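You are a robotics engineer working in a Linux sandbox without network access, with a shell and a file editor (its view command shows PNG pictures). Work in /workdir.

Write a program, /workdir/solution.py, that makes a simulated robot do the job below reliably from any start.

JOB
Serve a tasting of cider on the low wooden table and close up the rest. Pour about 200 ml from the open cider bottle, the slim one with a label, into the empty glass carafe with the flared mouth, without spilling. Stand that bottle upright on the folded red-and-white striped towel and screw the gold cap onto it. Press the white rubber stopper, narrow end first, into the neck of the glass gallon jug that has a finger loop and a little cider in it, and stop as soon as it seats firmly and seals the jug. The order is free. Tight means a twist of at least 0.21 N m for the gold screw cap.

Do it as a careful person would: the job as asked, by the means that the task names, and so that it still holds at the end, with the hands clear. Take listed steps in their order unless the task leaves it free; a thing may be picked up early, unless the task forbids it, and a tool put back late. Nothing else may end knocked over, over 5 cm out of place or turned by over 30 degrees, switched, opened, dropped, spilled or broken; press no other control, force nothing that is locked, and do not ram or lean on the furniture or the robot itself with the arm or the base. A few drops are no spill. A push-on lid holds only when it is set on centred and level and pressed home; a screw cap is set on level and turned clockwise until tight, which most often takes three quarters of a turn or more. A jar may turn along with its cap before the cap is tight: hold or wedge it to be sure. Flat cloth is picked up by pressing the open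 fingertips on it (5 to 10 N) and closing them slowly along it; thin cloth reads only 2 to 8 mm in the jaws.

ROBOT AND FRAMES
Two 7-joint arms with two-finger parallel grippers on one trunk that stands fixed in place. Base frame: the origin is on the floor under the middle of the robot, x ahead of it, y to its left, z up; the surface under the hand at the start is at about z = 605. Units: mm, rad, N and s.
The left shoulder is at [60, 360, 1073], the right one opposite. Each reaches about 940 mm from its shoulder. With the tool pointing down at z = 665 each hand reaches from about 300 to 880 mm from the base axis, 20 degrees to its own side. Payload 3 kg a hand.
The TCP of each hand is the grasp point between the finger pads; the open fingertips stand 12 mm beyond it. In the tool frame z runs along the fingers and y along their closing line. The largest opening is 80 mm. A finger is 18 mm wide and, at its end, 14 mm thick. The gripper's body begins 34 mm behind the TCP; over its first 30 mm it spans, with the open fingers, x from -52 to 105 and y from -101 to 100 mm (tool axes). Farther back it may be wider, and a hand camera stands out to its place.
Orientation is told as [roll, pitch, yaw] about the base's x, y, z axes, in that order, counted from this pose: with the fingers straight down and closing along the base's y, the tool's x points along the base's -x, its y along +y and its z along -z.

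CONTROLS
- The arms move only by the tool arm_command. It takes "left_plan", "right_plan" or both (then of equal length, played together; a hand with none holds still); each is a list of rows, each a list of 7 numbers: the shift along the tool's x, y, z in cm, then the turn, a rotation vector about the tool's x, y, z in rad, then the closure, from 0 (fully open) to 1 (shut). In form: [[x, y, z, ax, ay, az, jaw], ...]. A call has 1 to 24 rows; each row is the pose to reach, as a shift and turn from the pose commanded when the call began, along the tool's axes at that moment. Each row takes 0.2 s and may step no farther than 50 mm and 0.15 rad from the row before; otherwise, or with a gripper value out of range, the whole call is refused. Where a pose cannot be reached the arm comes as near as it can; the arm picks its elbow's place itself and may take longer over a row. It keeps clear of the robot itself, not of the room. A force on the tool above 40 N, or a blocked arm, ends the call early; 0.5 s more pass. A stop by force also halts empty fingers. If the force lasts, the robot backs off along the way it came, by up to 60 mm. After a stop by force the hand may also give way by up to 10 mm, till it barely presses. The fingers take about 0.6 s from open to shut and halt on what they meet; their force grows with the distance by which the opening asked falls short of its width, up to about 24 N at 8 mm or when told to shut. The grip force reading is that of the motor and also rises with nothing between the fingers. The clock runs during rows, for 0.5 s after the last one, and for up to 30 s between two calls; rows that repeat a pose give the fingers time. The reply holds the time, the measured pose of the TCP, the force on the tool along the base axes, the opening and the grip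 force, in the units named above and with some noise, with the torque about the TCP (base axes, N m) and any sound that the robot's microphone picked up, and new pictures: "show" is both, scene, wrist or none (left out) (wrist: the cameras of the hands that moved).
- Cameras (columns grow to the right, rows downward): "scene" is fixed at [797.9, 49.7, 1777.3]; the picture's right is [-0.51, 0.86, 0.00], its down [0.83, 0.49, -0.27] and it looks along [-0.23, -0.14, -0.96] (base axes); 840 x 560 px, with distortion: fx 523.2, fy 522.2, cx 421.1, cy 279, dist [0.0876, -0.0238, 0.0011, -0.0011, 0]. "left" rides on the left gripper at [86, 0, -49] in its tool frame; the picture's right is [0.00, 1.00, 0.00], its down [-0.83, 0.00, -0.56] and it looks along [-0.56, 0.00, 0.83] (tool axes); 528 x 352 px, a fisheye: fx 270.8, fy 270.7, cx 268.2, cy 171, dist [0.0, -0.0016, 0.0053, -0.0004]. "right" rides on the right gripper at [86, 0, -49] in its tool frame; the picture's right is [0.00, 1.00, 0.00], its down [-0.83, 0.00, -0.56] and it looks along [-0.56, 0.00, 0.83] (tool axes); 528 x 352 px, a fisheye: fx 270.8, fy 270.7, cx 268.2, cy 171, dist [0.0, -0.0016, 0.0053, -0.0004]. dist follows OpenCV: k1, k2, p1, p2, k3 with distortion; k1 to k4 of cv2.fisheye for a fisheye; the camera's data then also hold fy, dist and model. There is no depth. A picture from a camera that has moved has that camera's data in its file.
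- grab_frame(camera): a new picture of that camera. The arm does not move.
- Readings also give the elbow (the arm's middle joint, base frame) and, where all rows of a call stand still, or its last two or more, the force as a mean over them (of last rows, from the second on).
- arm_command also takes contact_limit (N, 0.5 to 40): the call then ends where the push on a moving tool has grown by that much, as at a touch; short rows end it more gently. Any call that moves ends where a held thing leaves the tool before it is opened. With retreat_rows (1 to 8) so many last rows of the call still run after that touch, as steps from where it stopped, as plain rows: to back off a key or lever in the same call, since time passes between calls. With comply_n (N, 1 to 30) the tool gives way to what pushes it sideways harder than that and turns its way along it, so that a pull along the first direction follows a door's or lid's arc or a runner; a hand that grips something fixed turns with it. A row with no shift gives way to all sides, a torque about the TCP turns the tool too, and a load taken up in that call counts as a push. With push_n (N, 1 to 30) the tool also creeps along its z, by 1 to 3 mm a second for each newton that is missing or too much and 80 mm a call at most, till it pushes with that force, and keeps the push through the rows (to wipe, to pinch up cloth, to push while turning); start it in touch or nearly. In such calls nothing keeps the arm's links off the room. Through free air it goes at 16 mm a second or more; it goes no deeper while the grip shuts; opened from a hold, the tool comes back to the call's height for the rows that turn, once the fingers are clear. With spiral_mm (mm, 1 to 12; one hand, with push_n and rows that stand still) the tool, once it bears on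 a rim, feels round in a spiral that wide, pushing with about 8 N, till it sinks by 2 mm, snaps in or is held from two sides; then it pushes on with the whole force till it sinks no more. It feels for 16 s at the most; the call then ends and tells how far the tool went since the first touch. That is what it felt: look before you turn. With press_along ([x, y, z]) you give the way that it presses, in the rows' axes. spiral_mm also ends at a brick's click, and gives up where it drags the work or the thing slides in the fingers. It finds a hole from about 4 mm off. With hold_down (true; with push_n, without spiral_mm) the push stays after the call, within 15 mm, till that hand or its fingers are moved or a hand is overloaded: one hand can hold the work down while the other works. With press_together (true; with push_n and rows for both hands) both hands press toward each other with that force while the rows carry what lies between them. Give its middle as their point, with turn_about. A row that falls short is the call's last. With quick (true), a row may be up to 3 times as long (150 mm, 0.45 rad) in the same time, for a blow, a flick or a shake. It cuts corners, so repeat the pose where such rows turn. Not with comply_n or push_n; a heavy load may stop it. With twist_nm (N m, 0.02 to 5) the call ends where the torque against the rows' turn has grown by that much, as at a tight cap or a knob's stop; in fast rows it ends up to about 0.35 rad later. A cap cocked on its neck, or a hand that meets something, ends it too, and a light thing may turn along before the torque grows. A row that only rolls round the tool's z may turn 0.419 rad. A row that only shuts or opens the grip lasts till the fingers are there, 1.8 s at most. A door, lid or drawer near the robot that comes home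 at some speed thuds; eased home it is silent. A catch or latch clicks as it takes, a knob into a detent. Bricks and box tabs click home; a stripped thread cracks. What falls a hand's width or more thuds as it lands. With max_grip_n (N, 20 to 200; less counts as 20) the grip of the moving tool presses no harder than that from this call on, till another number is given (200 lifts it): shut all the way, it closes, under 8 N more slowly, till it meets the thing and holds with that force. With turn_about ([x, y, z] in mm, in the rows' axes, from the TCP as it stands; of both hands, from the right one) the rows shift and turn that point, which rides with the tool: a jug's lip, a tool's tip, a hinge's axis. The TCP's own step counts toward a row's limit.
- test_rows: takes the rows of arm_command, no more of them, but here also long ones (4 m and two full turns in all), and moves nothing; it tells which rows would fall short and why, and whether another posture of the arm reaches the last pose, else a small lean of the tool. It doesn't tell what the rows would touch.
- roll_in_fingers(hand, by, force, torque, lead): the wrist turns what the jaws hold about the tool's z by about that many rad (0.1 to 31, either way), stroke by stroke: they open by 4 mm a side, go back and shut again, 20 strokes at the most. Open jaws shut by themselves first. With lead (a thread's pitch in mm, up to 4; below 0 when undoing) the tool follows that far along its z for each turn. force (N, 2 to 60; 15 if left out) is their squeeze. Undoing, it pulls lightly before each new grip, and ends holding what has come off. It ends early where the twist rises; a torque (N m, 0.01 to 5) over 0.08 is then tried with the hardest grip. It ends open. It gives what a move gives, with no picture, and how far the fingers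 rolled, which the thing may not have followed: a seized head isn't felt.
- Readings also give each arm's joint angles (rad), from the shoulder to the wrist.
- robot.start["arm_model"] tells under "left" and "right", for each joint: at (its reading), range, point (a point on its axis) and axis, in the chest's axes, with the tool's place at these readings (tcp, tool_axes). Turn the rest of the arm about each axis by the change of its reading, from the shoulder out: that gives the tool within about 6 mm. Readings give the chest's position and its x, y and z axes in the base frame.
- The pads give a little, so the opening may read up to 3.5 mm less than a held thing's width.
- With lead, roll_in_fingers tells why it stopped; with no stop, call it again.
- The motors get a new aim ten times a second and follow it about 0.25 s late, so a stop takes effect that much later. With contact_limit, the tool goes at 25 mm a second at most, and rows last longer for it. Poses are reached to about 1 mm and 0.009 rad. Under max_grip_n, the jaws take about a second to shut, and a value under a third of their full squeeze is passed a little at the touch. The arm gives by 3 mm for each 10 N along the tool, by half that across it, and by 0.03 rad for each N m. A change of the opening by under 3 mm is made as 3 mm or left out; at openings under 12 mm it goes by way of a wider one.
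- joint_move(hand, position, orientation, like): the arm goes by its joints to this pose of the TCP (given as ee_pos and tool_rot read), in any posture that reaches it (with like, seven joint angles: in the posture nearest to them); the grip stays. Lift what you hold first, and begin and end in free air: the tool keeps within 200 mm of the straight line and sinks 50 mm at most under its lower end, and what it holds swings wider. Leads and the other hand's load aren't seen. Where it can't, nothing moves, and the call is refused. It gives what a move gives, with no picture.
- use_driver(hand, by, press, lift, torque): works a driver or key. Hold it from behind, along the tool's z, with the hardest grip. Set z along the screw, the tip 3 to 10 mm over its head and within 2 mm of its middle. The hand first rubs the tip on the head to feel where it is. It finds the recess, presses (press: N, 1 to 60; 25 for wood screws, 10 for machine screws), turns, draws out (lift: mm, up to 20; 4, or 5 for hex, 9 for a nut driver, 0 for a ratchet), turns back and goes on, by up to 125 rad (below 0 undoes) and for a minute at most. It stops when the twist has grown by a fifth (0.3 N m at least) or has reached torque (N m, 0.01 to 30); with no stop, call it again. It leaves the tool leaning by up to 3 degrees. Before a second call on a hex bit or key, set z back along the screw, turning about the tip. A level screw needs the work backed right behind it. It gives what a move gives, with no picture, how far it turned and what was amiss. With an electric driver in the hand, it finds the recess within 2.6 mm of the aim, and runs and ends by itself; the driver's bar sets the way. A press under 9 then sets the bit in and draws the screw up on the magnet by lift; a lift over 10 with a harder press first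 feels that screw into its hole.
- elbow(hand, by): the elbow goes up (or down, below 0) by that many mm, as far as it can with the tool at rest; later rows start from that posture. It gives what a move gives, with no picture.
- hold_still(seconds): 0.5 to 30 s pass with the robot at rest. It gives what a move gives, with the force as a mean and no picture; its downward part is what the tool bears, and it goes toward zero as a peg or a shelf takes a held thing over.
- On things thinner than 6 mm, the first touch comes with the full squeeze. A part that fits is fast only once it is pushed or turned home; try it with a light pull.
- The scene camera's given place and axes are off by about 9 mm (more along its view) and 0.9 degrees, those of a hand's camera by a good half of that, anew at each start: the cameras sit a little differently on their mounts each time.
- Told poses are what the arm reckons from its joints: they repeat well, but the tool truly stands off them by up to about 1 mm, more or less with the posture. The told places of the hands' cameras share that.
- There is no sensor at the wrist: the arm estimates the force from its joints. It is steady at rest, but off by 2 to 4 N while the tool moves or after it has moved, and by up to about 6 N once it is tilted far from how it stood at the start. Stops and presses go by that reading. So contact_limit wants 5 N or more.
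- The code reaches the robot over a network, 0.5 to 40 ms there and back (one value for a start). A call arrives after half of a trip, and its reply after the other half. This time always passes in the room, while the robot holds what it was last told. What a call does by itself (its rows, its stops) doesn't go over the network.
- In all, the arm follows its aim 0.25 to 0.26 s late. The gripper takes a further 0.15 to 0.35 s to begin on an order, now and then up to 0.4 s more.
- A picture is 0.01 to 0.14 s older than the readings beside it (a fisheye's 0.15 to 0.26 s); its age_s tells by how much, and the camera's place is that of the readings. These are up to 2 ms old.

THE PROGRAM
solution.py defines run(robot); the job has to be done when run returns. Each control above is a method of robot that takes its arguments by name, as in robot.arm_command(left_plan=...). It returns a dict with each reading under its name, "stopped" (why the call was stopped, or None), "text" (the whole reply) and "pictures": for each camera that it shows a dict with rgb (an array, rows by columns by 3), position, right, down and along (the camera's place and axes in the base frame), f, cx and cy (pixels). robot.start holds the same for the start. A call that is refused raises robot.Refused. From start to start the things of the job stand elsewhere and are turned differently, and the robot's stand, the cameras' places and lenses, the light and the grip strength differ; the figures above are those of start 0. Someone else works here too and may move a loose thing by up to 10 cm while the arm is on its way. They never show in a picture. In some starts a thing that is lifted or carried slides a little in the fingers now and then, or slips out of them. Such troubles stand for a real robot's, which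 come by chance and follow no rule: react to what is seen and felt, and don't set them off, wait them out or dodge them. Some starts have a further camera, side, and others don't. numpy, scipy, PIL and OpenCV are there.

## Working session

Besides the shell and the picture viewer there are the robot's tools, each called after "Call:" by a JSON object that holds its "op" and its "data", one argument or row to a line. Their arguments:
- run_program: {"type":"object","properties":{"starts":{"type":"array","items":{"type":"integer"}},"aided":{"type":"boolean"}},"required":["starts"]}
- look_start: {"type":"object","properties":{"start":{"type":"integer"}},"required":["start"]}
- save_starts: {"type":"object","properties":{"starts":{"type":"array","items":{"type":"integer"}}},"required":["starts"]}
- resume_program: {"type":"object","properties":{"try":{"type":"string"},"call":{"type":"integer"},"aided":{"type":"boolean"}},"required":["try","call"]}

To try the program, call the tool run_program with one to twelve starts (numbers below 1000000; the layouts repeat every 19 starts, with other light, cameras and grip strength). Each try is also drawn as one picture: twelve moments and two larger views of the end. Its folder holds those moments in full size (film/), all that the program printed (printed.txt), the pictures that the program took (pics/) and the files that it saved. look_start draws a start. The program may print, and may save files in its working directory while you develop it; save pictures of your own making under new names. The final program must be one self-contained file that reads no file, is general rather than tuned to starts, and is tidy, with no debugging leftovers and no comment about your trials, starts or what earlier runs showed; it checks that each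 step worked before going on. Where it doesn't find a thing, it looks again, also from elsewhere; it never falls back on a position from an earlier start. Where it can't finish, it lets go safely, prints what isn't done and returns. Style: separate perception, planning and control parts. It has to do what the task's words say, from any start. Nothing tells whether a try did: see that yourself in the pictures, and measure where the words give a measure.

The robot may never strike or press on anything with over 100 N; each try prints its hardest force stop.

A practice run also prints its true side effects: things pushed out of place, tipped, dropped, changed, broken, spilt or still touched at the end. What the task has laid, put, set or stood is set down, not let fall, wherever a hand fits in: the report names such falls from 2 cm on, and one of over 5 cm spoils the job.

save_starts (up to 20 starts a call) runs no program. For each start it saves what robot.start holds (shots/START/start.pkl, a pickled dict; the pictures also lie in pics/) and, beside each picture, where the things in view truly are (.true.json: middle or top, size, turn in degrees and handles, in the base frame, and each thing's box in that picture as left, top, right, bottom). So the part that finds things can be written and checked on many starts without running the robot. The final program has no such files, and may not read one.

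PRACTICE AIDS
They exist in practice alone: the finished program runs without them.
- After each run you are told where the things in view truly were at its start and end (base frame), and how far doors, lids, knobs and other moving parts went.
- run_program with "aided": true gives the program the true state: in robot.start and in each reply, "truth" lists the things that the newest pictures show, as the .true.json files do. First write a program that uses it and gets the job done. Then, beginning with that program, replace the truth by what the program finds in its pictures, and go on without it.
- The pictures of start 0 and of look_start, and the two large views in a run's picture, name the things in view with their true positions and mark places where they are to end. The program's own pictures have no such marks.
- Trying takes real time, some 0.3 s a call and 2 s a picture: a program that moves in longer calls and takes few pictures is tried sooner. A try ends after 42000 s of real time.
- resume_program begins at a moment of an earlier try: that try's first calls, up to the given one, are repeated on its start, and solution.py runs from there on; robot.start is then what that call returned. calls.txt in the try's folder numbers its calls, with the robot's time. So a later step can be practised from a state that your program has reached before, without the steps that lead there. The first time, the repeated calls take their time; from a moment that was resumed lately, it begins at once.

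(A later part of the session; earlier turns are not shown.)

```bash
cd /workdir && cat src/f_control.py src/g_cell.py
```

```text
# ----------------------------------------------------------------------------------------------
# Control
# ----------------------------------------------------------------------------------------------

FULL_OPENING = 80.0
FINGER_WIDTH = 18.0
FINGERTIPS = 12.0         # beyond the TCP


class Rig:
    """The robot's controls in terms of poses in the base frame."""

    def __init__(self, robot):
        self.robot = robot
        self.readings = robot.start
        self.arms = {hand: Arm(robot.start, hand) for hand in HANDS}
        self.closure = {hand: 0.0 for hand in HANDS}
        self.sounds = ""

    def call(self, control, **arguments):
        """Run a control, keep its readings and return why it was cut short, if it was."""
        try:
            self.readings = getattr(self.robot, control)(**arguments)
        except self.robot.Refused as refusal:
            raise Trouble(f"the robot refused a move ({refusal})") from refusal
        self.sounds += str(self.readings.get("heard") or "")
        return self.readings["stopped"]

    def pose(self, hand):
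        attitude = Rotation.from_euler("xyz", self.readings[hand + "_tool_rot"]).as_matrix()
        return np.array(self.readings[hand + "_ee_pos"]), attitude @ TOOL_DOWN

    def posture(self, hand):
        return np.array(self.readings[hand + "_joint angles"])

    def opening(self, hand):
        return self.readings[hand + "_grip_width"]

    def force(self, hand):
        return np.array(self.readings[hand + "_wrist_force"])

    def rest(self, seconds=0.5):
        self.call("hold_still", seconds=seconds)

    def picture(self, camera):
        return self.robot.grab_frame(camera=camera)["pictures"][camera]

    def rows(self, hand, steps, **options):
        """Play steps (shift in mm, turn in rad; tool axes). Returns why they were cut short, if they were."""
        plan = [[*map(float, np.asarray(step[:3]) / 10), *map(float, step[3:]), self.closure[hand]] for step in steps]
        return self.call("arm_command", **{hand + "_plan": plan}, **options)

    def grip(self, hand, opening):
        self.closure[hand] = float(1 - opening / FULL_OPENING)
        self.rows(hand, np.zeros((3, 6)))
        return self.opening(hand)

    def glide(self, hand, route, speed=150.0, spin=0.55, **options):
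        """Go through the poses in straight lines, easing in and out. Returns why it stopped, if it did."""
        poses = [self.pose(hand), *route]
        legs = [(b[0] - a[0], turn_vector(a[1].T @ b[1])) for a, b in zip(poses, poses[1:])]
        ends = np.cumsum([1e-3 + max(np.linalg.norm(shift) / speed, np.linalg.norm(swing) / spin) for shift, swing in legs])
        count = int(np.ceil(ends[-1] / 0.2)) + (2 if ends[-1] > 0.4 else 0)
        pace = np.minimum(np.minimum(np.arange(1, count + 1), np.arange(count, 0, -1)), 3.0)
        aims = []
        for progress in np.interp(np.cumsum(pace) / pace.sum() * ends[-1], np.r_[0, ends], np.arange(len(poses))):
            leg = min(int(progress), len(legs) - 1)
            aims.append((poses[leg][0] + legs[leg][0] * (progress - leg), poses[leg][1] @ turn(legs[leg][1] * (progress - leg))))
        place, axes = poses[0]
        for batch in np.array_split(np.arange(count), int(np.ceil(count / 20))):
            steps = [np.r_[axes.T @ (aims[i][0] - place), turn_vector(axes.T @ aims[i][1])] for i in batch]
            if self.rows(hand, steps, **options):
                return self.readings["stopped"]
            place, axes = aims[batch[-1]]
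        return None

    def miss(self, hand, place, axes):
        here, tool = self.pose(hand)
        return np.linalg.norm(place - here), np.linalg.norm(turn_vector(tool.T @ axes))

    def go(self, hand, route, within=1.5, **options):
        """Glide along the route and correct the last pose till it is within so many mm."""
        if self.glide(hand, route, **options):
            raise Trouble(f"the {hand} hand met something on its way")
        for _ in range(3):
            shift, swing = self.miss(hand, *route[-1])
            if shift > 25 or swing > 0.15:
                raise Trouble(f"the {hand} hand fell short of a pose")
            if max(shift, swing * 150) < within:
                break
            self.glide(hand, route[-1:])

    def swing(self, hand, postures):
        """Go through the postures by the joints, in hops short enough to keep to the planned way."""
        arm = self.arms[hand]
        for goal in postures:
            here = self.posture(hand)
            hops = int(np.ceil(np.abs(goal - here).max() / 0.8))
            for share in np.arange(1, hops + 1) / hops:
                q = here + (goal - here) * share
                place, axes = (part[0] for part in arm.forward(q)[:2])
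                with warnings.catch_warnings():
                    warnings.filterwarnings("ignore", "Gimbal lock")
                    attitude = Rotation.from_matrix(axes @ TOOL_DOWN).as_euler("xyz")
                if self.call("joint_move", hand=hand, position=place.tolist(), orientation=attitude.tolist(), like=q.tolist()):
                    raise Trouble(f"the {hand} arm met something on its way")


# ----------------------------------------------------------------------------------------------
# The workcell: what is known of the table, kept up to date by looking, and safe moves on it
# ----------------------------------------------------------------------------------------------

# Views of the left camera as (eye, target, picture's down); the right camera's are their mirror image.
SURVEY = np.array([((560, 400, 1150), (620, 130, 605), (0.3, -1, 0)),
                   ((600, 170, 1130), (600, 40, 605), (-0.2, -1, 0)),
                   ((400, 230, 1200), (660, 60, 605), (1, -0.3, 0)),
                   ((470, 20, 1160), (660, 0, 605), (1, 0, 0)),
                   ((420, -40, 1130), (600, 120, 605), (0.5, 1, 0))])
SECOND_SURVEY = np.array([((640, 420, 1200), (700, 200, 605), (0, -1, 0)),
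                          ((680, 200, 1220), (720, 100, 605), (0, -1, 0)),
                          ((380, 330, 1130), (560, 200, 605), (1, -0.6, 0))])
OVERVIEW = np.array([(540, 430, 1170), (620, 40, 605), (0.2, -1, 0)])
ASIDE = np.array([400.0, 480.0, 1150.0])
SEARCH_ORDER = ("carboy", "jug", "carafe", "bottle", "towel", "stopper", "cap")
EMPTY_FINGERS = 10.0


def mirrored(points, hand):
    return points * [1, SIDE[hand], 1]


class Workcell:
    def __init__(self, robot):
        self.rig = Rig(robot)
        self.cameras = {hand: () for hand in HANDS}
        self.places = {}          # of the things that stand on the table
        self.gripped = {}         # hand: name of what it grips
        self.slides = {}          # hand: how far that thing has slid in the fingers
        self.doubted = set()      # things that have to be looked for again
        self.steady = set()       # things that were doubted in this step and had not moved
        self.worktop = None       # outline of the table top

    def carries(self, hand):
        return hand in self.gripped and self.gripped[hand] not in self.places

    def free_hands(self):
        return [hand for hand in HANDS if hand not in self.gripped]

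    def hold(self, hand):
        return GRIPS[self.gripped[hand]].stance(self.slides[hand])

    def held_foot(self, hand):
        place, axes = self.rig.pose(hand)
        return place + axes @ self.hold(hand).foot

    def load(self, hand):
        return self.hold(hand).balls(SHAPES[self.gripped[hand]]) if self.carries(hand) else NO_BALLS

    def body(self, hand):
        return self.rig.arms[hand].body(self.rig.posture(hand), self.load(hand))

    def doubt(self, name, reason):
        """Mark a thing to be looked for again, and return the trouble to raise."""
        self.doubted.add(name)
        return Trouble(reason)

    def place(self, name):
        if name not in self.places:
            raise self.doubt(name, f"the {name} was not found")
        return self.places[name]

    def foot(self, name):
        return at_height(self.place(name), floor_under(self.place(name), self.places))

    def free_spots(self, near, ignoring):
        """Places on the table that are well clear of the things, nearest first."""
        spots = area_grid(TABLE_AREA, 45.0).reshape(-1, 2)
        others = {name: xy for name, xy in self.places.items() if name != ignoring}
        inland = np.array([cv2.pointPolygonTest(self.worktop, tuple(spot), True) for spot in spots])
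        spots = spots[(inland > 65) & apart_from(spots, others, 70)]
        if not len(spots):
            raise NoWay("there is no free place on the table")
        return spots[np.argsort(np.linalg.norm(spots - near[:2], axis=1))[:14]]

    # Moving

    def planner(self, hand, lifting=None, other_balls=None):
        """A planner for the hand as it is, or as it will be once it has lifted the thing named."""
        obstacles = [("unseen" if name in self.doubted and name in GLASSWARE[:3] else name, xy)
                     for name, xy in self.places.items() if name != lifting]
        load = self.load(hand)
        if lifting and not self.carries(hand):
            load = GRIPS[lifting].stance().balls(SHAPES[lifting])
        other_balls = self.body(OTHER[hand]) if other_balls is None else other_balls
        return Planner(self.rig.arms[hand], self.rig.posture(hand), obstacles, other_balls, load)

    def enter(self, planner, hand, choices, cost=None):
        """Swing the arm into the first posture of the best choice that it can get to, and return its option."""
        choices = planner.ranked(choices, cost)
        for index in range(min(len(choices), 12)):
            path = planner.joint_path(choices.first[index])
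            if path is not None:
                self.rig.swing(hand, path)
                return choices.option[index]
        raise NoWay(f"the {hand} arm has no free way to its work")

    def rise(self, hand):
        """Take the hand straight up from among the glassware, as far as the arm can."""
        pose = self.rig.pose(hand)
        planner = Planner(self.rig.arms[hand], self.rig.posture(hand), [], self.body(OTHER[hand]))
        for height in np.arange(CLEAR_Z - pose[0][2], 15, -50):
            if len(planner.following(planner.staying(), [raised(pose, height)])):
                self.rig.go(hand, [raised(pose, height)], within=10)
                return

    def stand_by(self, hand):
        """Take the hand out of the way, to where its camera overlooks the table."""
        place, axes = looking(*mirrored(OVERVIEW, hand))
        if self.rig.miss(hand, place, axes)[0] > 20:
            self.rise(hand)
            planner = self.planner(hand)
            self.enter(planner, hand, planner.entering(place, axes[None], 24))

    # Looking

    def view(self, hand):
        rig = self.rig
        links = rig.arms[hand].body(rig.posture(hand))[len(TOOL_BALLS):]
        in_hand = np.vstack([finger_balls(rig.opening(hand)), self.load(hand)])
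        balls = np.vstack([self.body(OTHER[hand]), links, placed(in_hand, *rig.pose(hand))])
        return View(rig.picture(hand), *self.cameras[hand], balls=balls)

    def settled_view(self, hand):
        self.rig.rest()
        return self.view(hand)

    def sweep(self, hand, viewpoints):
        """Views from high above the table, with the other hand aside."""
        views = []
        for viewpoint in viewpoints:
            self.rig.go(hand, [looking(*mirrored(viewpoint, hand))], within=10, speed=200)
            views.append(self.settled_view(hand))
        self.rig.go(hand, [(mirrored(ASIDE, hand), TOOL_DOWN)], within=10, speed=200)
        return views

    def survey(self):
        """Calibrate both cameras and find everything, looking from further places if need be."""
        self.rig.go("right", [(mirrored(ASIDE, "right"), TOOL_DOWN)], within=10, speed=200)
        views = []
        for viewpoints in (SURVEY, SECOND_SURVEY):
            for hand in HANDS:
                swept = self.sweep(hand, viewpoints)
                self.cameras[hand] = self.cameras[hand] or calibrate(swept)
                views += [View(view.picture, *self.cameras[hand], view.balls) for view in swept]
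            self.places = {}
            for name in SEARCH_ORDER:
                sighting = find(views, name, TABLE_AREA, self.places)
                if sighting.score > FOUND:
                    self.places[name] = sighting.xy
            if all(name in self.places for name in SEARCH_ORDER[1:]):
                break
        if len(self.places) < 4:
            raise Trouble("too little was recognised on the table")
        self.worktop = find_worktop(views, self.places)

    def review(self, *hands):
        """Check by these cameras that nothing has been moved, and return their views."""
        self.rig.rest()
        views = [self.view(hand) for hand in hands]
        for name in set(self.places) - self.steady - set(self.gripped.values()):
            if seems_moved(views, name, self.places):
                self.doubted.add(name)
        if self.doubted:
            raise Trouble(f"the {' and the '.join(sorted(self.doubted))} did not stay in place")
        return views

    def confirm(self, views, name):
        """Check in close views that a thing is still there, and return that sighting of it."""
        sighting = find(views, name, area_around(self.place(name), 8.0), self.places)
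        if sighting.score < GONE and sighting.shown > 0.6 and name not in self.steady:
            raise self.doubt(name, f"the {name} is not where it was")
        return sighting

    def look_at(self, name, xy, earlier=()):
        """Bring the right camera to a clear view from above of a thing at xy."""
        self.rise("right")
        height = min(ENVELOPES[name][-1][1], 250)
        points = np.vstack([at_height(grid_around(xy, 60, 60), TABLE_Z + z) for z in (10, height)])
        others = {other: place for other, place in self.places.items() if other != name}
        blockers, planner = np.vstack([self.body("left"), glass_balls(others)]), self.planner("right")
        choices, cost, _ = plan_lookout(planner, points.mean(0), points, blockers, (0.9, 0.7, 1.1), (460, 560), earlier)
        self.enter(planner, "right", choices, cost)

    def locate(self, name):
        """Look for a thing from several sides: first near where it was, then all over the table."""
        last = self.places.get(name, np.reshape(TABLE_MIDDLE, (2, 2)).mean(1))
        known = {other: xy for other, xy in self.places.items() if other not in self.doubted}
        views, aim = [], last
        for area in [area_around(last, FARTHEST_MOVE)] * 3 * (name in self.places) + [TABLE_AREA] * 3:
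            self.look_at(name, aim, [view.eye for view in views])
            views.append(self.settled_view("right"))
            sighting = find(views, name, area, known)
            if sighting.score > FOUND and sighting.shown > (1.5 if name in GLASSWARE else 0.8):
                if np.linalg.norm(sighting.xy - last) < 8:
                    self.steady.add(name)
                self.places[name] = sighting.xy
                self.doubted.remove(name)
                return
            aim = sighting.xy if sighting.score > FOUND else last
        self.doubted.remove(name)
        raise Trouble(f"the {name} was not found")

    def regroup(self):
        """Take stock after any trouble: see what the hands still hold and look for what is in doubt."""
        for hand in list(self.gripped):
            self.check_hold(hand)
        for name in [name for name in SEARCH_ORDER if name in self.doubted]:
            if "left" not in self.gripped:
                self.stand_by("left")
            self.locate(name)

    # Holding

    def take_hold(self, hand, name):
        """Shut the fingers on a thing. Returns whether their opening shows that they have it."""
        if abs(self.rig.grip(hand, 0.0) - GRIPS[name].width) > 3.5:
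            self.rig.grip(hand, FULL_OPENING)
            return False
        self.gripped[hand], self.slides[hand] = name, np.zeros(3)
        return True

    def let_go(self, hand, opening=FULL_OPENING):
        self.rig.grip(hand, opening)
        del self.gripped[hand]

    def lift(self, hand):
        """Take the gripped thing off the table, till its foot is at carrying height."""
        self.places.pop(self.gripped[hand], None)
        missing = TABLE_Z + LIFT - self.held_foot(hand)[2]
        if missing > 5:
            self.rig.go(hand, [raised(self.rig.pose(hand), missing)], within=10, speed=70)

    def check_hold(self, hand, side_view=None):
        """The stance of the held thing in the fingers, corrected if it has slid."""
        name, known, opening = self.gripped[hand], self.slides[hand], self.rig.opening(hand)
        if opening < EMPTY_FINGERS:
            self.places[name] = self.rig.pose(hand)[0][:2]
            self.let_go(hand)
            raise self.doubt(name, f"the {name} slipped out of the fingers")
        if name != "bottle":
            seen = closure_slide(self.view(hand), name)
            self.slides[hand] = np.where(np.abs(seen - known) > LEAST_SLIDE, seen, known)
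        elif opening < GRIPS[name].width - 3.5:
            shape = SHAPES[name]
            known[0] = np.interp(-opening / 2, -shape.radii, shape.heights) + FINGER_WIDTH / 2 - GRASP_HEIGHT
        elif side_view:
            known[0] = bottle_slide(side_view, *self.rig.pose(hand), known[0])
        return self.hold(hand)
```

```bash
cd /workdir && cat src/h_job.py src/i_pour.py
```

```text
# ----------------------------------------------------------------------------------------------
# Handling: the right hand works the closures from above, the left hand the bottle from the side
# ----------------------------------------------------------------------------------------------

CARRY = dict(speed=110.0, spin=0.45)
SEATED_DEPTHS = (5.0, 17.0)       # of a closure's foot under the rim


def take_closure(cell, name):
    """Pick the cap or the stopper off the table, unless the hand has it already."""
    rig = cell.rig
    if cell.gripped.get("right") == name:
        return
    cell.rise("right")
    planner = cell.planner("right")
    yaw = YAWS[cell.enter(planner, "right", plan_descent(planner, name, cell.foot(name)))]

    def grasp():
        return holding_pose(name, cell.foot(name), yaw)

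    cell.review(*cell.free_hands())
    for height in (200, 70):
        rig.go("right", [raised(grasp(), height)], within=4)
        views = cell.review("right")
        cell.confirm(views, name)
        cell.places[name] = refined(views, SHAPES[name], cell.places[name], 13.0, cell.foot(name)[2]).xy
    rig.go("right", [raised(grasp(), 35)], within=0.8)
    if rig.glide("right", [grasp()], speed=25, contact_limit=7) or not cell.take_hold("right", name):
        raise cell.doubt(name, f"the fingers missed the {name}")
    cell.lift("right")


def put_closure_down(cell):
    rig, name = cell.rig, cell.gripped["right"]
    cell.rise("right")
    planner = cell.planner("right")
    for spot in at_height(cell.free_spots(rig.pose("right")[0], name), TABLE_Z):
        choices = plan_descent(planner, name, spot)
        if len(choices):
            break
    down = holding_pose(name, spot, YAWS[cell.enter(planner, "right", choices)], cell.check_hold("right"))
    rig.go("right", [raised(down, 25)], within=4)
    rig.glide("right", [raised(down, -6)], speed=12, contact_limit=6)
    cell.let_go("right")
    cell.places[name] = spot[:2]


def find_rim(cell, name, vessel, looks):
    """Bring the held closure over the vessel and look at its mouth. Returns the rim's middle and the hand's yaw."""
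    foot = cell.foot(vessel)
    cell.check_hold("right")
    cell.rise("right")
    planner = cell.planner("right")
    choices, above = plan_closing(planner, name, vessel, foot, cell.check_hold("right"), looks)
    option, views = cell.enter(planner, "right", choices), []
    for pose in pick(above, option):
        cell.rig.go("right", [pose], within=4, spin=0.7)
        views += cell.review("right")
    mouth = crossed_bearings(views, MOUTHS[vessel], foot[:2], foot[2])
    if mouth.score < FOUND:
        raise cell.doubt(vessel, f"the mouth of the {vessel} was not found")
    return at_height(mouth.xy, foot[2] + SHAPES[vessel].height), YAWS[option]


def set_on_mouth(cell, name, vessel, looks):
    """Lower the held closure till it rests in or on the vessel's mouth. Returns the rim's height."""
    rig = cell.rig
    rim, yaw = find_rim(cell, name, vessel, looks)
    hold, (least, most) = cell.check_hold("right"), SEATED_DEPTHS

    def depth():
        return rim[2] - cell.held_foot("right")[2]

    rig.go("right", [holding_pose(name, rim + 8 * UP, yaw, hold)], within=0.6)
    touched = rig.glide("right", [holding_pose(name, rim - (most + 3) * UP, yaw, hold)], speed=7, contact_limit=6)
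    if touched and depth() < least:
        rig.rows("right", np.zeros((5, 6)), push_n=8, spiral_mm=5)
    cell.check_hold("right")
    if not touched or depth() > most:
        raise cell.doubt(vessel, f"the {name} went past the mouth of the {vessel}")
    if depth() < least:
        raise Trouble(f"the {name} did not find the mouth of the {vessel}")
    return rim[2]


def take_bottle(cell, sequel):
    """Grip the bottle, unless the hand has it already, in a way for which sequel can plan what follows."""
    rig = cell.rig
    if "left" in cell.gripped:
        return
    cell.stand_by("right")
    cell.rise("left")
    planner, carrier = cell.planner("left"), cell.planner("left", lifting="bottle")
    grasps = plan_bottle_grasp(planner, cell.foot("bottle"))
    for first in range(0, min(len(grasps), 48), 8):
        choices = sequel(carrier, grasps.take(slice(first, first + 8)), GRIPS["bottle"].stance())[0]
        if len(choices):
            break
    else:
        raise NoWay("there is no way to take the bottle")
    cell.enter(planner, "left", choices)
    yaw = yaw_of(rig.pose("left")[1])

    def grasp():
        return holding_pose("bottle", cell.foot("bottle"), yaw)

    for height in (HOVER, 70, 0):
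        rig.go("left", [raised(backed_off(grasp()), height)], within=3, speed=100)
        sighting = cell.confirm(cell.review(*HANDS), "bottle")
        if sighting.score > FOUND:
            cell.places["bottle"] = sighting.xy
    rig.go("left", [backed_off(grasp())], within=0.8)
    if rig.glide("left", [grasp()], speed=25, contact_limit=7) or not cell.take_hold("left", "bottle"):
        rig.glide("left", [backed_off(grasp())], speed=60)
        raise cell.doubt("bottle", "the fingers missed the bottle")


def after_lifting(cell):
    """A planner for carrying the gripped bottle, and the one choice that starts with it off the table."""
    planner = cell.planner("left", lifting="bottle")
    missing = max(TABLE_Z + LIFT - cell.held_foot("left")[2], 0.0)
    lifted = planner.following(planner.staying(), [raised(cell.rig.pose("left"), missing)], tuple(cell.places))
    if not len(lifted):
        raise NoWay("the bottle cannot be lifted")
    return planner, lifted


def carry_bottle(cell, route):
    cell.lift("left")
    cell.rig.go("left", route, within=10, **CARRY)
    cell.check_hold("left")


def lower_bottle(cell, foot, yaw):
    """Lower the carried bottle from over the point till it stands, however far it has slid."""
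    if not cell.rig.glide("left", [raised(holding_pose("bottle", foot, yaw, cell.hold("left")), -25)],
                          speed=12, contact_limit=6):
        raise Trouble("the bottle found nothing to stand on")
    cell.check_hold("left")
    sunk = foot[2] - cell.held_foot("left")[2]
    cell.slides["left"][0] -= sunk
    cell.places["bottle"] = foot[:2]


def regrip_bottle(cell):
    """Let the standing bottle settle on its foot, and grip it again at the usual height."""
    rig = cell.rig
    cell.let_go("left")
    place, axes = rig.pose("left")
    usual = at_height(place, cell.foot("bottle")[2] + GRASP_HEIGHT)
    if abs(usual[2] - place[2]) > 4:
        rig.go("left", [(usual, axes)], speed=40)
    if not cell.take_hold("left", "bottle"):
        raise cell.doubt("bottle", "the fingers lost the bottle")


def leave_bottle(cell):
    """Let go of the standing bottle and draw the hand back."""
    cell.let_go("left")
    cell.rig.go("left", [backed_off(cell.rig.pose("left"))], within=10, speed=60)
    cell.rise("left")


def put_bottle_down(cell):
    cell.stand_by("right")
    planner, lifted = after_lifting(cell)
    spots = at_height(cell.free_spots(cell.held_foot("left"), "bottle"), TABLE_Z)
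    choices, route, feet, yaws = plan_standing(planner, lifted, spots, cell.hold("left"), leaving=True)
    if not len(choices):
        raise NoWay("there is no place to put the bottle down")
    option = choices.option[0]
    carry_bottle(cell, pick(route, option))
    lower_bottle(cell, feet[option], yaws[option])


def empty_hands(cell):
    """Set down whatever the hands hold, and let go of it."""
    if "right" in cell.gripped:
        put_closure_down(cell)
    if cell.carries("left"):
        put_bottle_down(cell)
    if "left" in cell.gripped:
        leave_bottle(cell)


# ----------------------------------------------------------------------------------------------
# Pouring
# ----------------------------------------------------------------------------------------------

SERVING, LEAST_SERVING, MOST_SERVING = 200.0, 184.0, 230.0
DRY_TILT = np.radians(68)         # nothing flows up to here
FIRST_TILT = np.radians(73)
AFTERFLOW = 1.1                   # s that cider keeps coming after the picture that ends the pour
REGRIP_SLIDE = 35.0


def trend(times, volumes):
    """The present volume and flow, from the last few noisy measurements."""
    if len(times) < 3:
        return np.mean(volumes), 0.0
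    flow, volume = np.polyfit(np.subtract(times, times[-1]), volumes, 1)
    return volume, max(flow, 0.0)


def next_tilt_step(volume, flow):
    """Tilt briskly till cider shows, then make up for what flows out and ease off toward the end."""
    if volume < 12:
        return np.radians(0.9)
    wanted = np.clip((SERVING - volume) / 4.5, 7.0, 16.0)
    return np.radians(np.clip(flow / 56 + 0.02 * (wanted - flow), -0.5, 0.6))


class Pour:
    """The left hand tilts the bottle while the right camera watches the carafe fill."""

    def __init__(self, cell):
        self.cell, self.rig = cell, cell.rig
        self.volume, self.empty_walls = 0.0, None
        self.tilt, self.flowing_tilt = 0.0, FIRST_TILT
        self.carafe = self.yaw = self.way = None

    def plan(self, planner, choices, hold):
        return plan_pour(planner, choices, self.carafe, hold)

    def tilt_to(self, tilt, spin=0.3):
        route = tilting_route(self.carafe, self.yaw, self.way, self.tilt, tilt, self.cell.hold("left"))
        stopped = self.rig.glide("left", route, speed=90, spin=spin)
        self.tilt = np.arccos(np.clip(-self.rig.pose("left")[1][2, 0], -1, 1)) if stopped else tilt
        if stopped:
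            raise Trouble("the tilting bottle met something")

    def take_up_positions(self):
        """Choose how to tilt, post the right camera beside the carafe and return the bottle's route to it."""
        cell, hold = self.cell, self.cell.hold("left")
        planner, lifted = after_lifting(cell)
        choices, route, yaws, ways = self.plan(planner, lifted, hold)
        plans = []
        for rank, option in enumerate(choices.option[:4]):
            tilting = tilting_route(self.carafe, yaws[option], ways[option], 0.0, LAST_TILT, hold)
            postures = planner.trace(lifted, pick(route, option) + tilting)
            watcher = cell.planner("right", other_balls=planner.arm.body(postures, planner.load))
            lookouts, cost, poses = plan_watch(watcher, self.carafe, yaws[option], planner.arm.body(postures[-3:]))
            if len(lookouts):
                price = cost[lookouts.option].min() - choices.merit()[rank]
                plans.append((price, option, watcher, lookouts, cost, poses))
        if not plans:
            raise NoWay("there is no way to tilt the bottle over the carafe and watch it")
        _, option, watcher, lookouts, cost, poses = min(plans, key=lambda plan: plan[0])
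        self.yaw, self.way = yaws[option], ways[option]
        self.rig.go("right", pick([poses], cell.enter(watcher, "right", lookouts, cost)), within=10)
        return pick(route, option)

    def check_aim(self):
        """Check that the carafe is in place and how the bottle sits in the fingers. Returns the view."""
        views = self.cell.review("right")
        self.cell.confirm(views, "carafe")
        self.cell.check_hold("left", views[0])
        if self.cell.slides["left"][0] > REGRIP_SLIDE:
            raise NoWay("the bottle has slid far in the fingers")
        return views[0]

    def measure(self):
        view = self.cell.view("right")
        if "carafe" not in self.cell.steady and seems_moved([view], "carafe", self.cell.places):
            raise self.cell.doubt("carafe", "the carafe did not stay in place")
        return cider_in_carafe(carafe_walls(view, self.carafe), self.empty_walls)

    def fill(self):
        """Tilt on in small steps, holding the flow gentle, and tilt back just in time."""
        times, volumes, tilt = [], [], self.flowing_tilt
        while tilt < LAST_TILT:
            self.tilt_to(tilt)
            times.append(self.rig.readings["clock"])
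            volumes.append(self.measure())
            self.volume, flow = trend(times[-7:], volumes[-7:])
            self.flowing_tilt = max(FIRST_TILT, tilt - np.radians(1.5))
            if self.volume + AFTERFLOW * flow + 3 >= SERVING:
                break
            tilt += next_tilt_step(self.volume, flow)
        self.tilt_to(DRY_TILT, spin=0.4)
        self.rig.rest()
        self.volume = self.measure()
        if tilt >= LAST_TILT and self.volume < LEAST_SERVING:
            raise Hopeless(f"the bottle gave only about {self.volume:.0f} ml")

    def serve(self, cell):
        self.carafe = cell.place("carafe")
        take_bottle(cell, self.plan)
        cell.stand_by("right")
        route = self.take_up_positions()
        self.check_aim()
        carry_bottle(cell, route)
        try:
            for tilt in (TILT_OVER_MOUTH, DRY_TILT):
                self.check_aim()
                self.tilt_to(tilt)
            walls = carafe_walls(self.check_aim(), self.carafe)
            if self.empty_walls is None:
                self.empty_walls = walls
            self.volume = cider_in_carafe(walls, self.empty_walls)
            for _ in range(3):
                if self.volume < LEAST_SERVING:
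                    self.fill()
        finally:
            if self.tilt and "left" in cell.gripped:
                self.tilt_to(0.0, spin=0.4)
        if not LEAST_SERVING <= self.volume <= MOST_SERVING:
            raise Hopeless(f"the carafe holds about {self.volume:.0f} ml")
        print(f"The carafe holds about {self.volume:.0f} ml.")
```

```bash
cd /workdir && cat src/j_steps.py; cat dev/hook.py; cat dev/dry.py; cat dev/mk2.sh
```

```text
# ----------------------------------------------------------------------------------------------
# The steps of the job
# ----------------------------------------------------------------------------------------------

ATTEMPTS = 6
STOPPER_PROUD = 22.0      # of its top over the rim, when it lies loosely in the neck
FIRMEST_PRESS = 34.0
TIGHTENING = ((7.5, 0.3), (2.5, 0.27), (2.5, 0.24))       # (turn, twist) to try; each is over the 0.21 N m asked
LEAST_TURN = 2.0          # a cap that jams before this sits askew
HANDY_SPOT = np.array([540.0, 90.0])                      # where both hands reach well


def press_stopper(cell, rim):
    """Press on the stopper with the shut fingertips, a millimetre at a time, till it snaps into its seat."""
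    rig = cell.rig
    place, axes = rig.pose("right")
    top = at_height(place, rim + STOPPER_PROUD + FINGERTIPS), from_above(yaw_of(axes))
    rig.go("right", [raised(top, 15)])
    rig.grip("right", 0.0)
    felt = rig.glide("right", [raised(top, -10)], speed=7, contact_limit=5)
    for _ in range(40):
        if not felt or "snap" in rig.sounds or rig.force("right")[2] > FIRMEST_PRESS:
            break
        rig.rows("right", [[0, 0, 1, 0, 0, 0]])
    rig.go("right", [raised(top, 15)], within=10)
    rig.grip("right", FULL_OPENING)
    if not felt:
        raise cell.doubt("stopper", "the stopper was not felt in the neck")


def stopper_jug(cell):
    rig = cell.rig
    cell.stand_by("left")
    take_closure(cell, "stopper")
    rig.sounds = ""
    rim = set_on_mouth(cell, "stopper", "jug", 3)
    middle = cell.held_foot("right")
    cell.let_go("right")
    rig.go("right", [holding_pose("stopper", at_height(middle, rim + 15), yaw_of(rig.pose("right")[1]))])
    for _ in range(2):
        if "snap" not in rig.sounds:
            press_stopper(cell, rim)
    if "snap" not in rig.sounds:
        raise Hopeless("the stopper was pressed firmly but not heard to seat")


def can_cap(cell, posture, foot):
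    """Whether the right hand can get at the cap and the bottle's mouth, with the left arm in that posture."""
    planner = cell.planner("right", other_balls=cell.rig.arms["left"].body(posture))
    planner.places = [entry for entry in planner.places if entry[0] != "bottle"] + [("bottle", foot)]
    if "right" not in cell.gripped and not len(plan_descent(planner, "cap", cell.foot("cap"))):
        return False
    return len(plan_closing(planner, "cap", "bottle", foot, None, 2)[0]) > 0


def stand_for_capping(cell):
    """Stand the bottle, still gripped, where the right hand can get at both its mouth and the cap."""
    spots = at_height(cell.free_spots(HANDY_SPOT, "bottle"), TABLE_Z)

    def plan(planner, choices, hold):
        return plan_standing(planner, choices.take(slice(0, 3)), spots, hold)

    take_bottle(cell, plan)
    if not cell.carries("left") and can_cap(cell, cell.rig.posture("left"), cell.foot("bottle")):
        return
    cell.stand_by("right")
    cell.review("right")
    planner, lifted = after_lifting(cell)
    choices, route, feet, yaws = plan(planner, lifted, cell.hold("left"))
    choices = planner.ranked(choices, np.linalg.norm(feet[:, :2] - HANDY_SPOT, axis=1) / 10)
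    for option, posture in list(zip(choices.option, choices.last))[:24]:
        if can_cap(cell, posture, feet[option]):
            carry_bottle(cell, pick(route, option))
            lower_bottle(cell, feet[option], yaws[option])
            regrip_bottle(cell)
            return
    raise NoWay("there is no place to cap the bottle")


def centre_on_cap(cell, rim):
    """Take a new, straight grip on the cap that rests on the mouth."""
    rig, middle = cell.rig, cell.held_foot("right")
    rig.grip("right", GRIPS["cap"].width + 16)
    rig.go("right", [holding_pose("cap", at_height(middle, rim - 10), yaw_of(rig.pose("right")[1]))], within=0.6, speed=30)
    cell.slides["right"] = np.zeros(3)


def screw_tight(cell):
    """Turn the cap that rests on the mouth till it is tight; take it off again if it jams askew."""
    rig, turned = cell.rig, 0.0
    for angle, twist in TIGHTENING:
        stopped = rig.call("roll_in_fingers", hand="right", by=angle, force=20, torque=twist, lead=3)
        turned += rig.readings["fingers rolled"]
        if stopped:
            break
    if stopped and turned < LEAST_TURN:
        rig.call("roll_in_fingers", hand="right", by=-turned - 1.5, force=40, lead=-3)
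        rig.grip("right", 0.0)
        raise Trouble("the cap jammed before it was home")
    cell.let_go("right")
    if "torque" not in (stopped or ""):
        raise Hopeless("the cap did not come tight")


def cap_bottle(cell):
    stand_for_capping(cell)
    take_closure(cell, "cap")
    rim = set_on_mouth(cell, "cap", "bottle", 2)
    if cell.slides["right"].any():
        centre_on_cap(cell, rim)
    screw_tight(cell)


def stand_on_towel(cell):
    def plan(planner, choices, hold):
        return plan_standing(planner, choices, [cell.foot("towel")], hold, ("towel",), leaving=True)

    def on_towel():
        return "bottle" in cell.places and np.linalg.norm(cell.places["bottle"] - cell.place("towel")) < 25

    if not on_towel():
        take_bottle(cell, plan)
        cell.stand_by("right")
        cell.review("right")
        choices, route, feet, yaws = plan(*after_lifting(cell), cell.hold("left"))
        if not len(choices):
            raise NoWay("there is no way to take the bottle to the towel")
        option = choices.option[0]
        carry_bottle(cell, pick(route, option))
        cell.review("right")
        lower_bottle(cell, feet[option], yaws[option])
    if "left" in cell.gripped:
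        leave_bottle(cell)
    cell.stand_by("left")
    views = cell.review(*HANDS)
    for name in ("bottle", "towel"):
        cell.confirm(views, name)


def withdraw(cell):
    empty_hands(cell)
    for hand in HANDS[::-1]:
        cell.stand_by(hand)


def attempt(cell, step):
    """Run a step, starting it afresh after any trouble. Returns the last trouble if it never worked."""
    trouble = None
    cell.steady.clear()
    for _ in range(ATTEMPTS):
        try:
            cell.regroup()
            if isinstance(trouble, NoWay):
                empty_hands(cell)
            step(cell)
            return None
        except Hopeless as final:
            return final
        except Trouble as latest:
            trouble = latest
            print(f"Starting afresh: {trouble}.")
    return trouble


def run(robot):
    cell = Workcell(robot)
    trouble = attempt(cell, Workcell.survey)
    if trouble:
        print(f"Not done: the whole job, as {trouble}.")
        return
    for aim, step in (("sealing the jug", stopper_jug), ("serving the tasting", Pour(cell).serve),
                      ("capping the bottle", cap_bottle), ("standing the bottle on the towel", stand_on_towel),
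                      ("taking the hands clear", withdraw)):
        trouble = attempt(cell, step)
        if trouble:
            print(f"Not done: {aim}, as {trouble}.")
            attempt(cell, empty_hands)


# ---- DEV HOOK ----
import pickle,time,sys,traceback
np.set_printoptions(precision=2,suppress=True,linewidth=220)
LOG=[]; TR={}; CTX={}
SHORT={'dry cider bottle':'bottle','folded tea towel':'towel','gallon jug with bung':'jug','gold screw cap':'cap','rubber bung':'stopper','receiving carboy':'carboy'}
def where(d=2):
    f=sys._getframe(d); out=[]
    while f and len(out)<5:
        n=f.f_code.co_name
        if n not in('call','rows','picture','<listcomp>','attempt','run','_run','<module>','w','wrapper') and f.f_globals is globals(): out.append(n)
        f=f.f_back
    return '<'.join(out)
def say(*a): print(f"[{CTX['rig'].readings['clock']:6.1f} #{CTX['n']}]",*a,flush=True)
def note_truth(rig,tr):
    for t in tr or []:
        n=SHORT.get(t['name'],t['name']); c=np.array(t['centre']); cell=CTX.get('cell')
        held=[h for h,g in cell.gripped.items() if g==n] if cell else []
        if held:
            p,R=rig.pose(held[0]); k=('in',n); rel=R.T@(c-p)
            if k not in TR or np.linalg.norm(rel-TR[k])>2.2: say('TRUE hold',n,rel.round(1),'tilt',t['tilt'],'z',t['foot_top_z']); TR[k]=rel
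            TR[n]=c
        else:
            TR.pop(('in',n),None)
            if n not in TR or np.linalg.norm(c-TR[n])>2.5: say('TRUE',n,TR.get(n),'->',c,'tilt',t['tilt'],t['foot_top_z'],'tcp',rig.pose('left')[0].round(),rig.pose('right')[0].round(),where(3)); TR[n]=c
_call=Rig.call
def call(self,control,**a):
    CTX['rig']=self; CTX['n']=CTX.get('n',0)+1
    r=_call(self,control,**a)
    if r or self.readings.get('heard'): say(control,where(),'STOP',(r or '')[:90],'HEARD',self.readings.get('heard'),self.pose('left')[0],self.pose('right')[0],{k:self.readings[k] for k in('fingers rolled','strokes') if k in self.readings})
    return r
Rig.call=call
def picture(self,camera):
    CTX['n']=CTX.get('n',0)+1
    rep=self.robot.grab_frame(camera=camera); cell=CTX['cell']
    LOG.append(('snap',dict(tag=where(),n=CTX['n'],cam=camera,pic=dict(rep['pictures'][camera]),truth=rep.get('truth'),state={k:v for k,v in self.readings.items() if k not in('pictures','truth','arm_model')},places=dict(cell.places),gripped=dict(cell.gripped),slides={k:v.copy() for k,v in cell.slides.items()},cal=cell.cameras[camera] if camera in HANDS else None)))
    note_truth(self,rep.get('truth'))
    return rep['pictures'][camera]
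Rig.picture=picture
_init=Workcell.__init__
def init(self,robot): _init(self,robot); CTX['cell']=self; CTX['rig']=self.rig; CTX['n']=0
Workcell.__init__=init
def traced(owner,name,show=lambda r,a:''):
    f=owner[name] if isinstance(owner,dict) else getattr(owner,name)
    def w(*a,**k):
        t=time.process_time()
        try: r=f(*a,**k)
        except Trouble as e: say('!!',name,e); raise
        s=show(r,a)
        if s is not None: say(name,s,f'cpu {time.process_time()-t:.1f}')
        return r
    if isinstance(owner,dict): w.__name__=name; owner[name]=w
    else: setattr(owner,name,w)
G=globals()
traced(Workcell,'survey',lambda r,a:{k:v.round(1).tolist() for k,v in a[0].places.items()})
traced(Workcell,'locate',lambda r,a:(a[1],a[0].places[a[1]]))
traced(Workcell,'confirm',lambda r,a:(a[2],r.xy,round(r.score,2)))
traced(Pour,'serve')
traced(Workcell,'take_hold',lambda r,a:(a[2],r,a[0].rig.opening(a[1]),a[0].rig.readings[a[1]+'_grip_force'],a[0].rig.pose(a[1])[0]))
traced(G,'closure_slide',lambda r,a:(a[1],r*[1,1,57.3]))
traced(G,'bottle_slide',lambda r,a:r)
traced(G,'cider_in_carafe',lambda r,a:(round(r,1),np.degrees(np.arccos(-CTX['rig'].pose('left')[1][2,0])).round(1)))
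traced(G,'crossed_bearings',lambda r,a:(r.xy,round(r.score,2)))
traced(G,'seems_moved',lambda r,a:a[1] if r else None)
for n in('take_closure','set_on_mouth','stopper_jug','take_bottle','lower_bottle','screw_tight','centre_on_cap','empty_hands','stand_for_capping','cap_bottle','stand_on_towel'): traced(G,n)
for n in('plan_pour','plan_standing'): traced(G,n,lambda r,a:(len(r[0]),r[0].room[:1],r[0].play[:1]))
traced(G,'plan_lookout',lambda r,a:(len(r[0]),r[1][r[0].option].min() if len(r[0]) else None))
_run=run
def run(robot):
    try: _run(robot)
    except Exception: traceback.print_exc(file=sys.stdout)
    finally:
        pickle.dump(LOG,open('log.pkl','wb')); say('END')
DRY_TILT=np.radians(64)
def fill(self):
    for a in (62,64,62,64):
        self.rig.rest(3); self.tilt_to(np.radians(a))
    self.measure(); self.cell.view('left'); self.volume=200.
Pour.fill=fill
_ch=Workcell.check_hold
def check_hold(self,hand,*a):
    if hand=='left': self.view('left')
    return _ch(self,hand,*a)
Workcell.check_hold=check_hold
_th=Workcell.take_hold
def take_hold(self,hand,name):
    r=_th(self,hand,name)
    if hand=='left': self.view('left')
    return r
Workcell.take_hold=take_hold
#!/bin/bash
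# dev/mk2.sh first last mode
export OMP_NUM_THREADS=1 OPENBLAS_NUM_THREADS=1; m=$((($1+$2)/2))
timeout 570 python3 dev/mock.py $1 $m $3 > /tmp/m0.txt 2>&1 &
timeout 570 python3 dev/mock.py $m $2 $3 > /tmp/m1.txt 2>&1; wait
cat /tmp/m0.txt /tmp/m1.txt | cut -c1-${4:-500}
```

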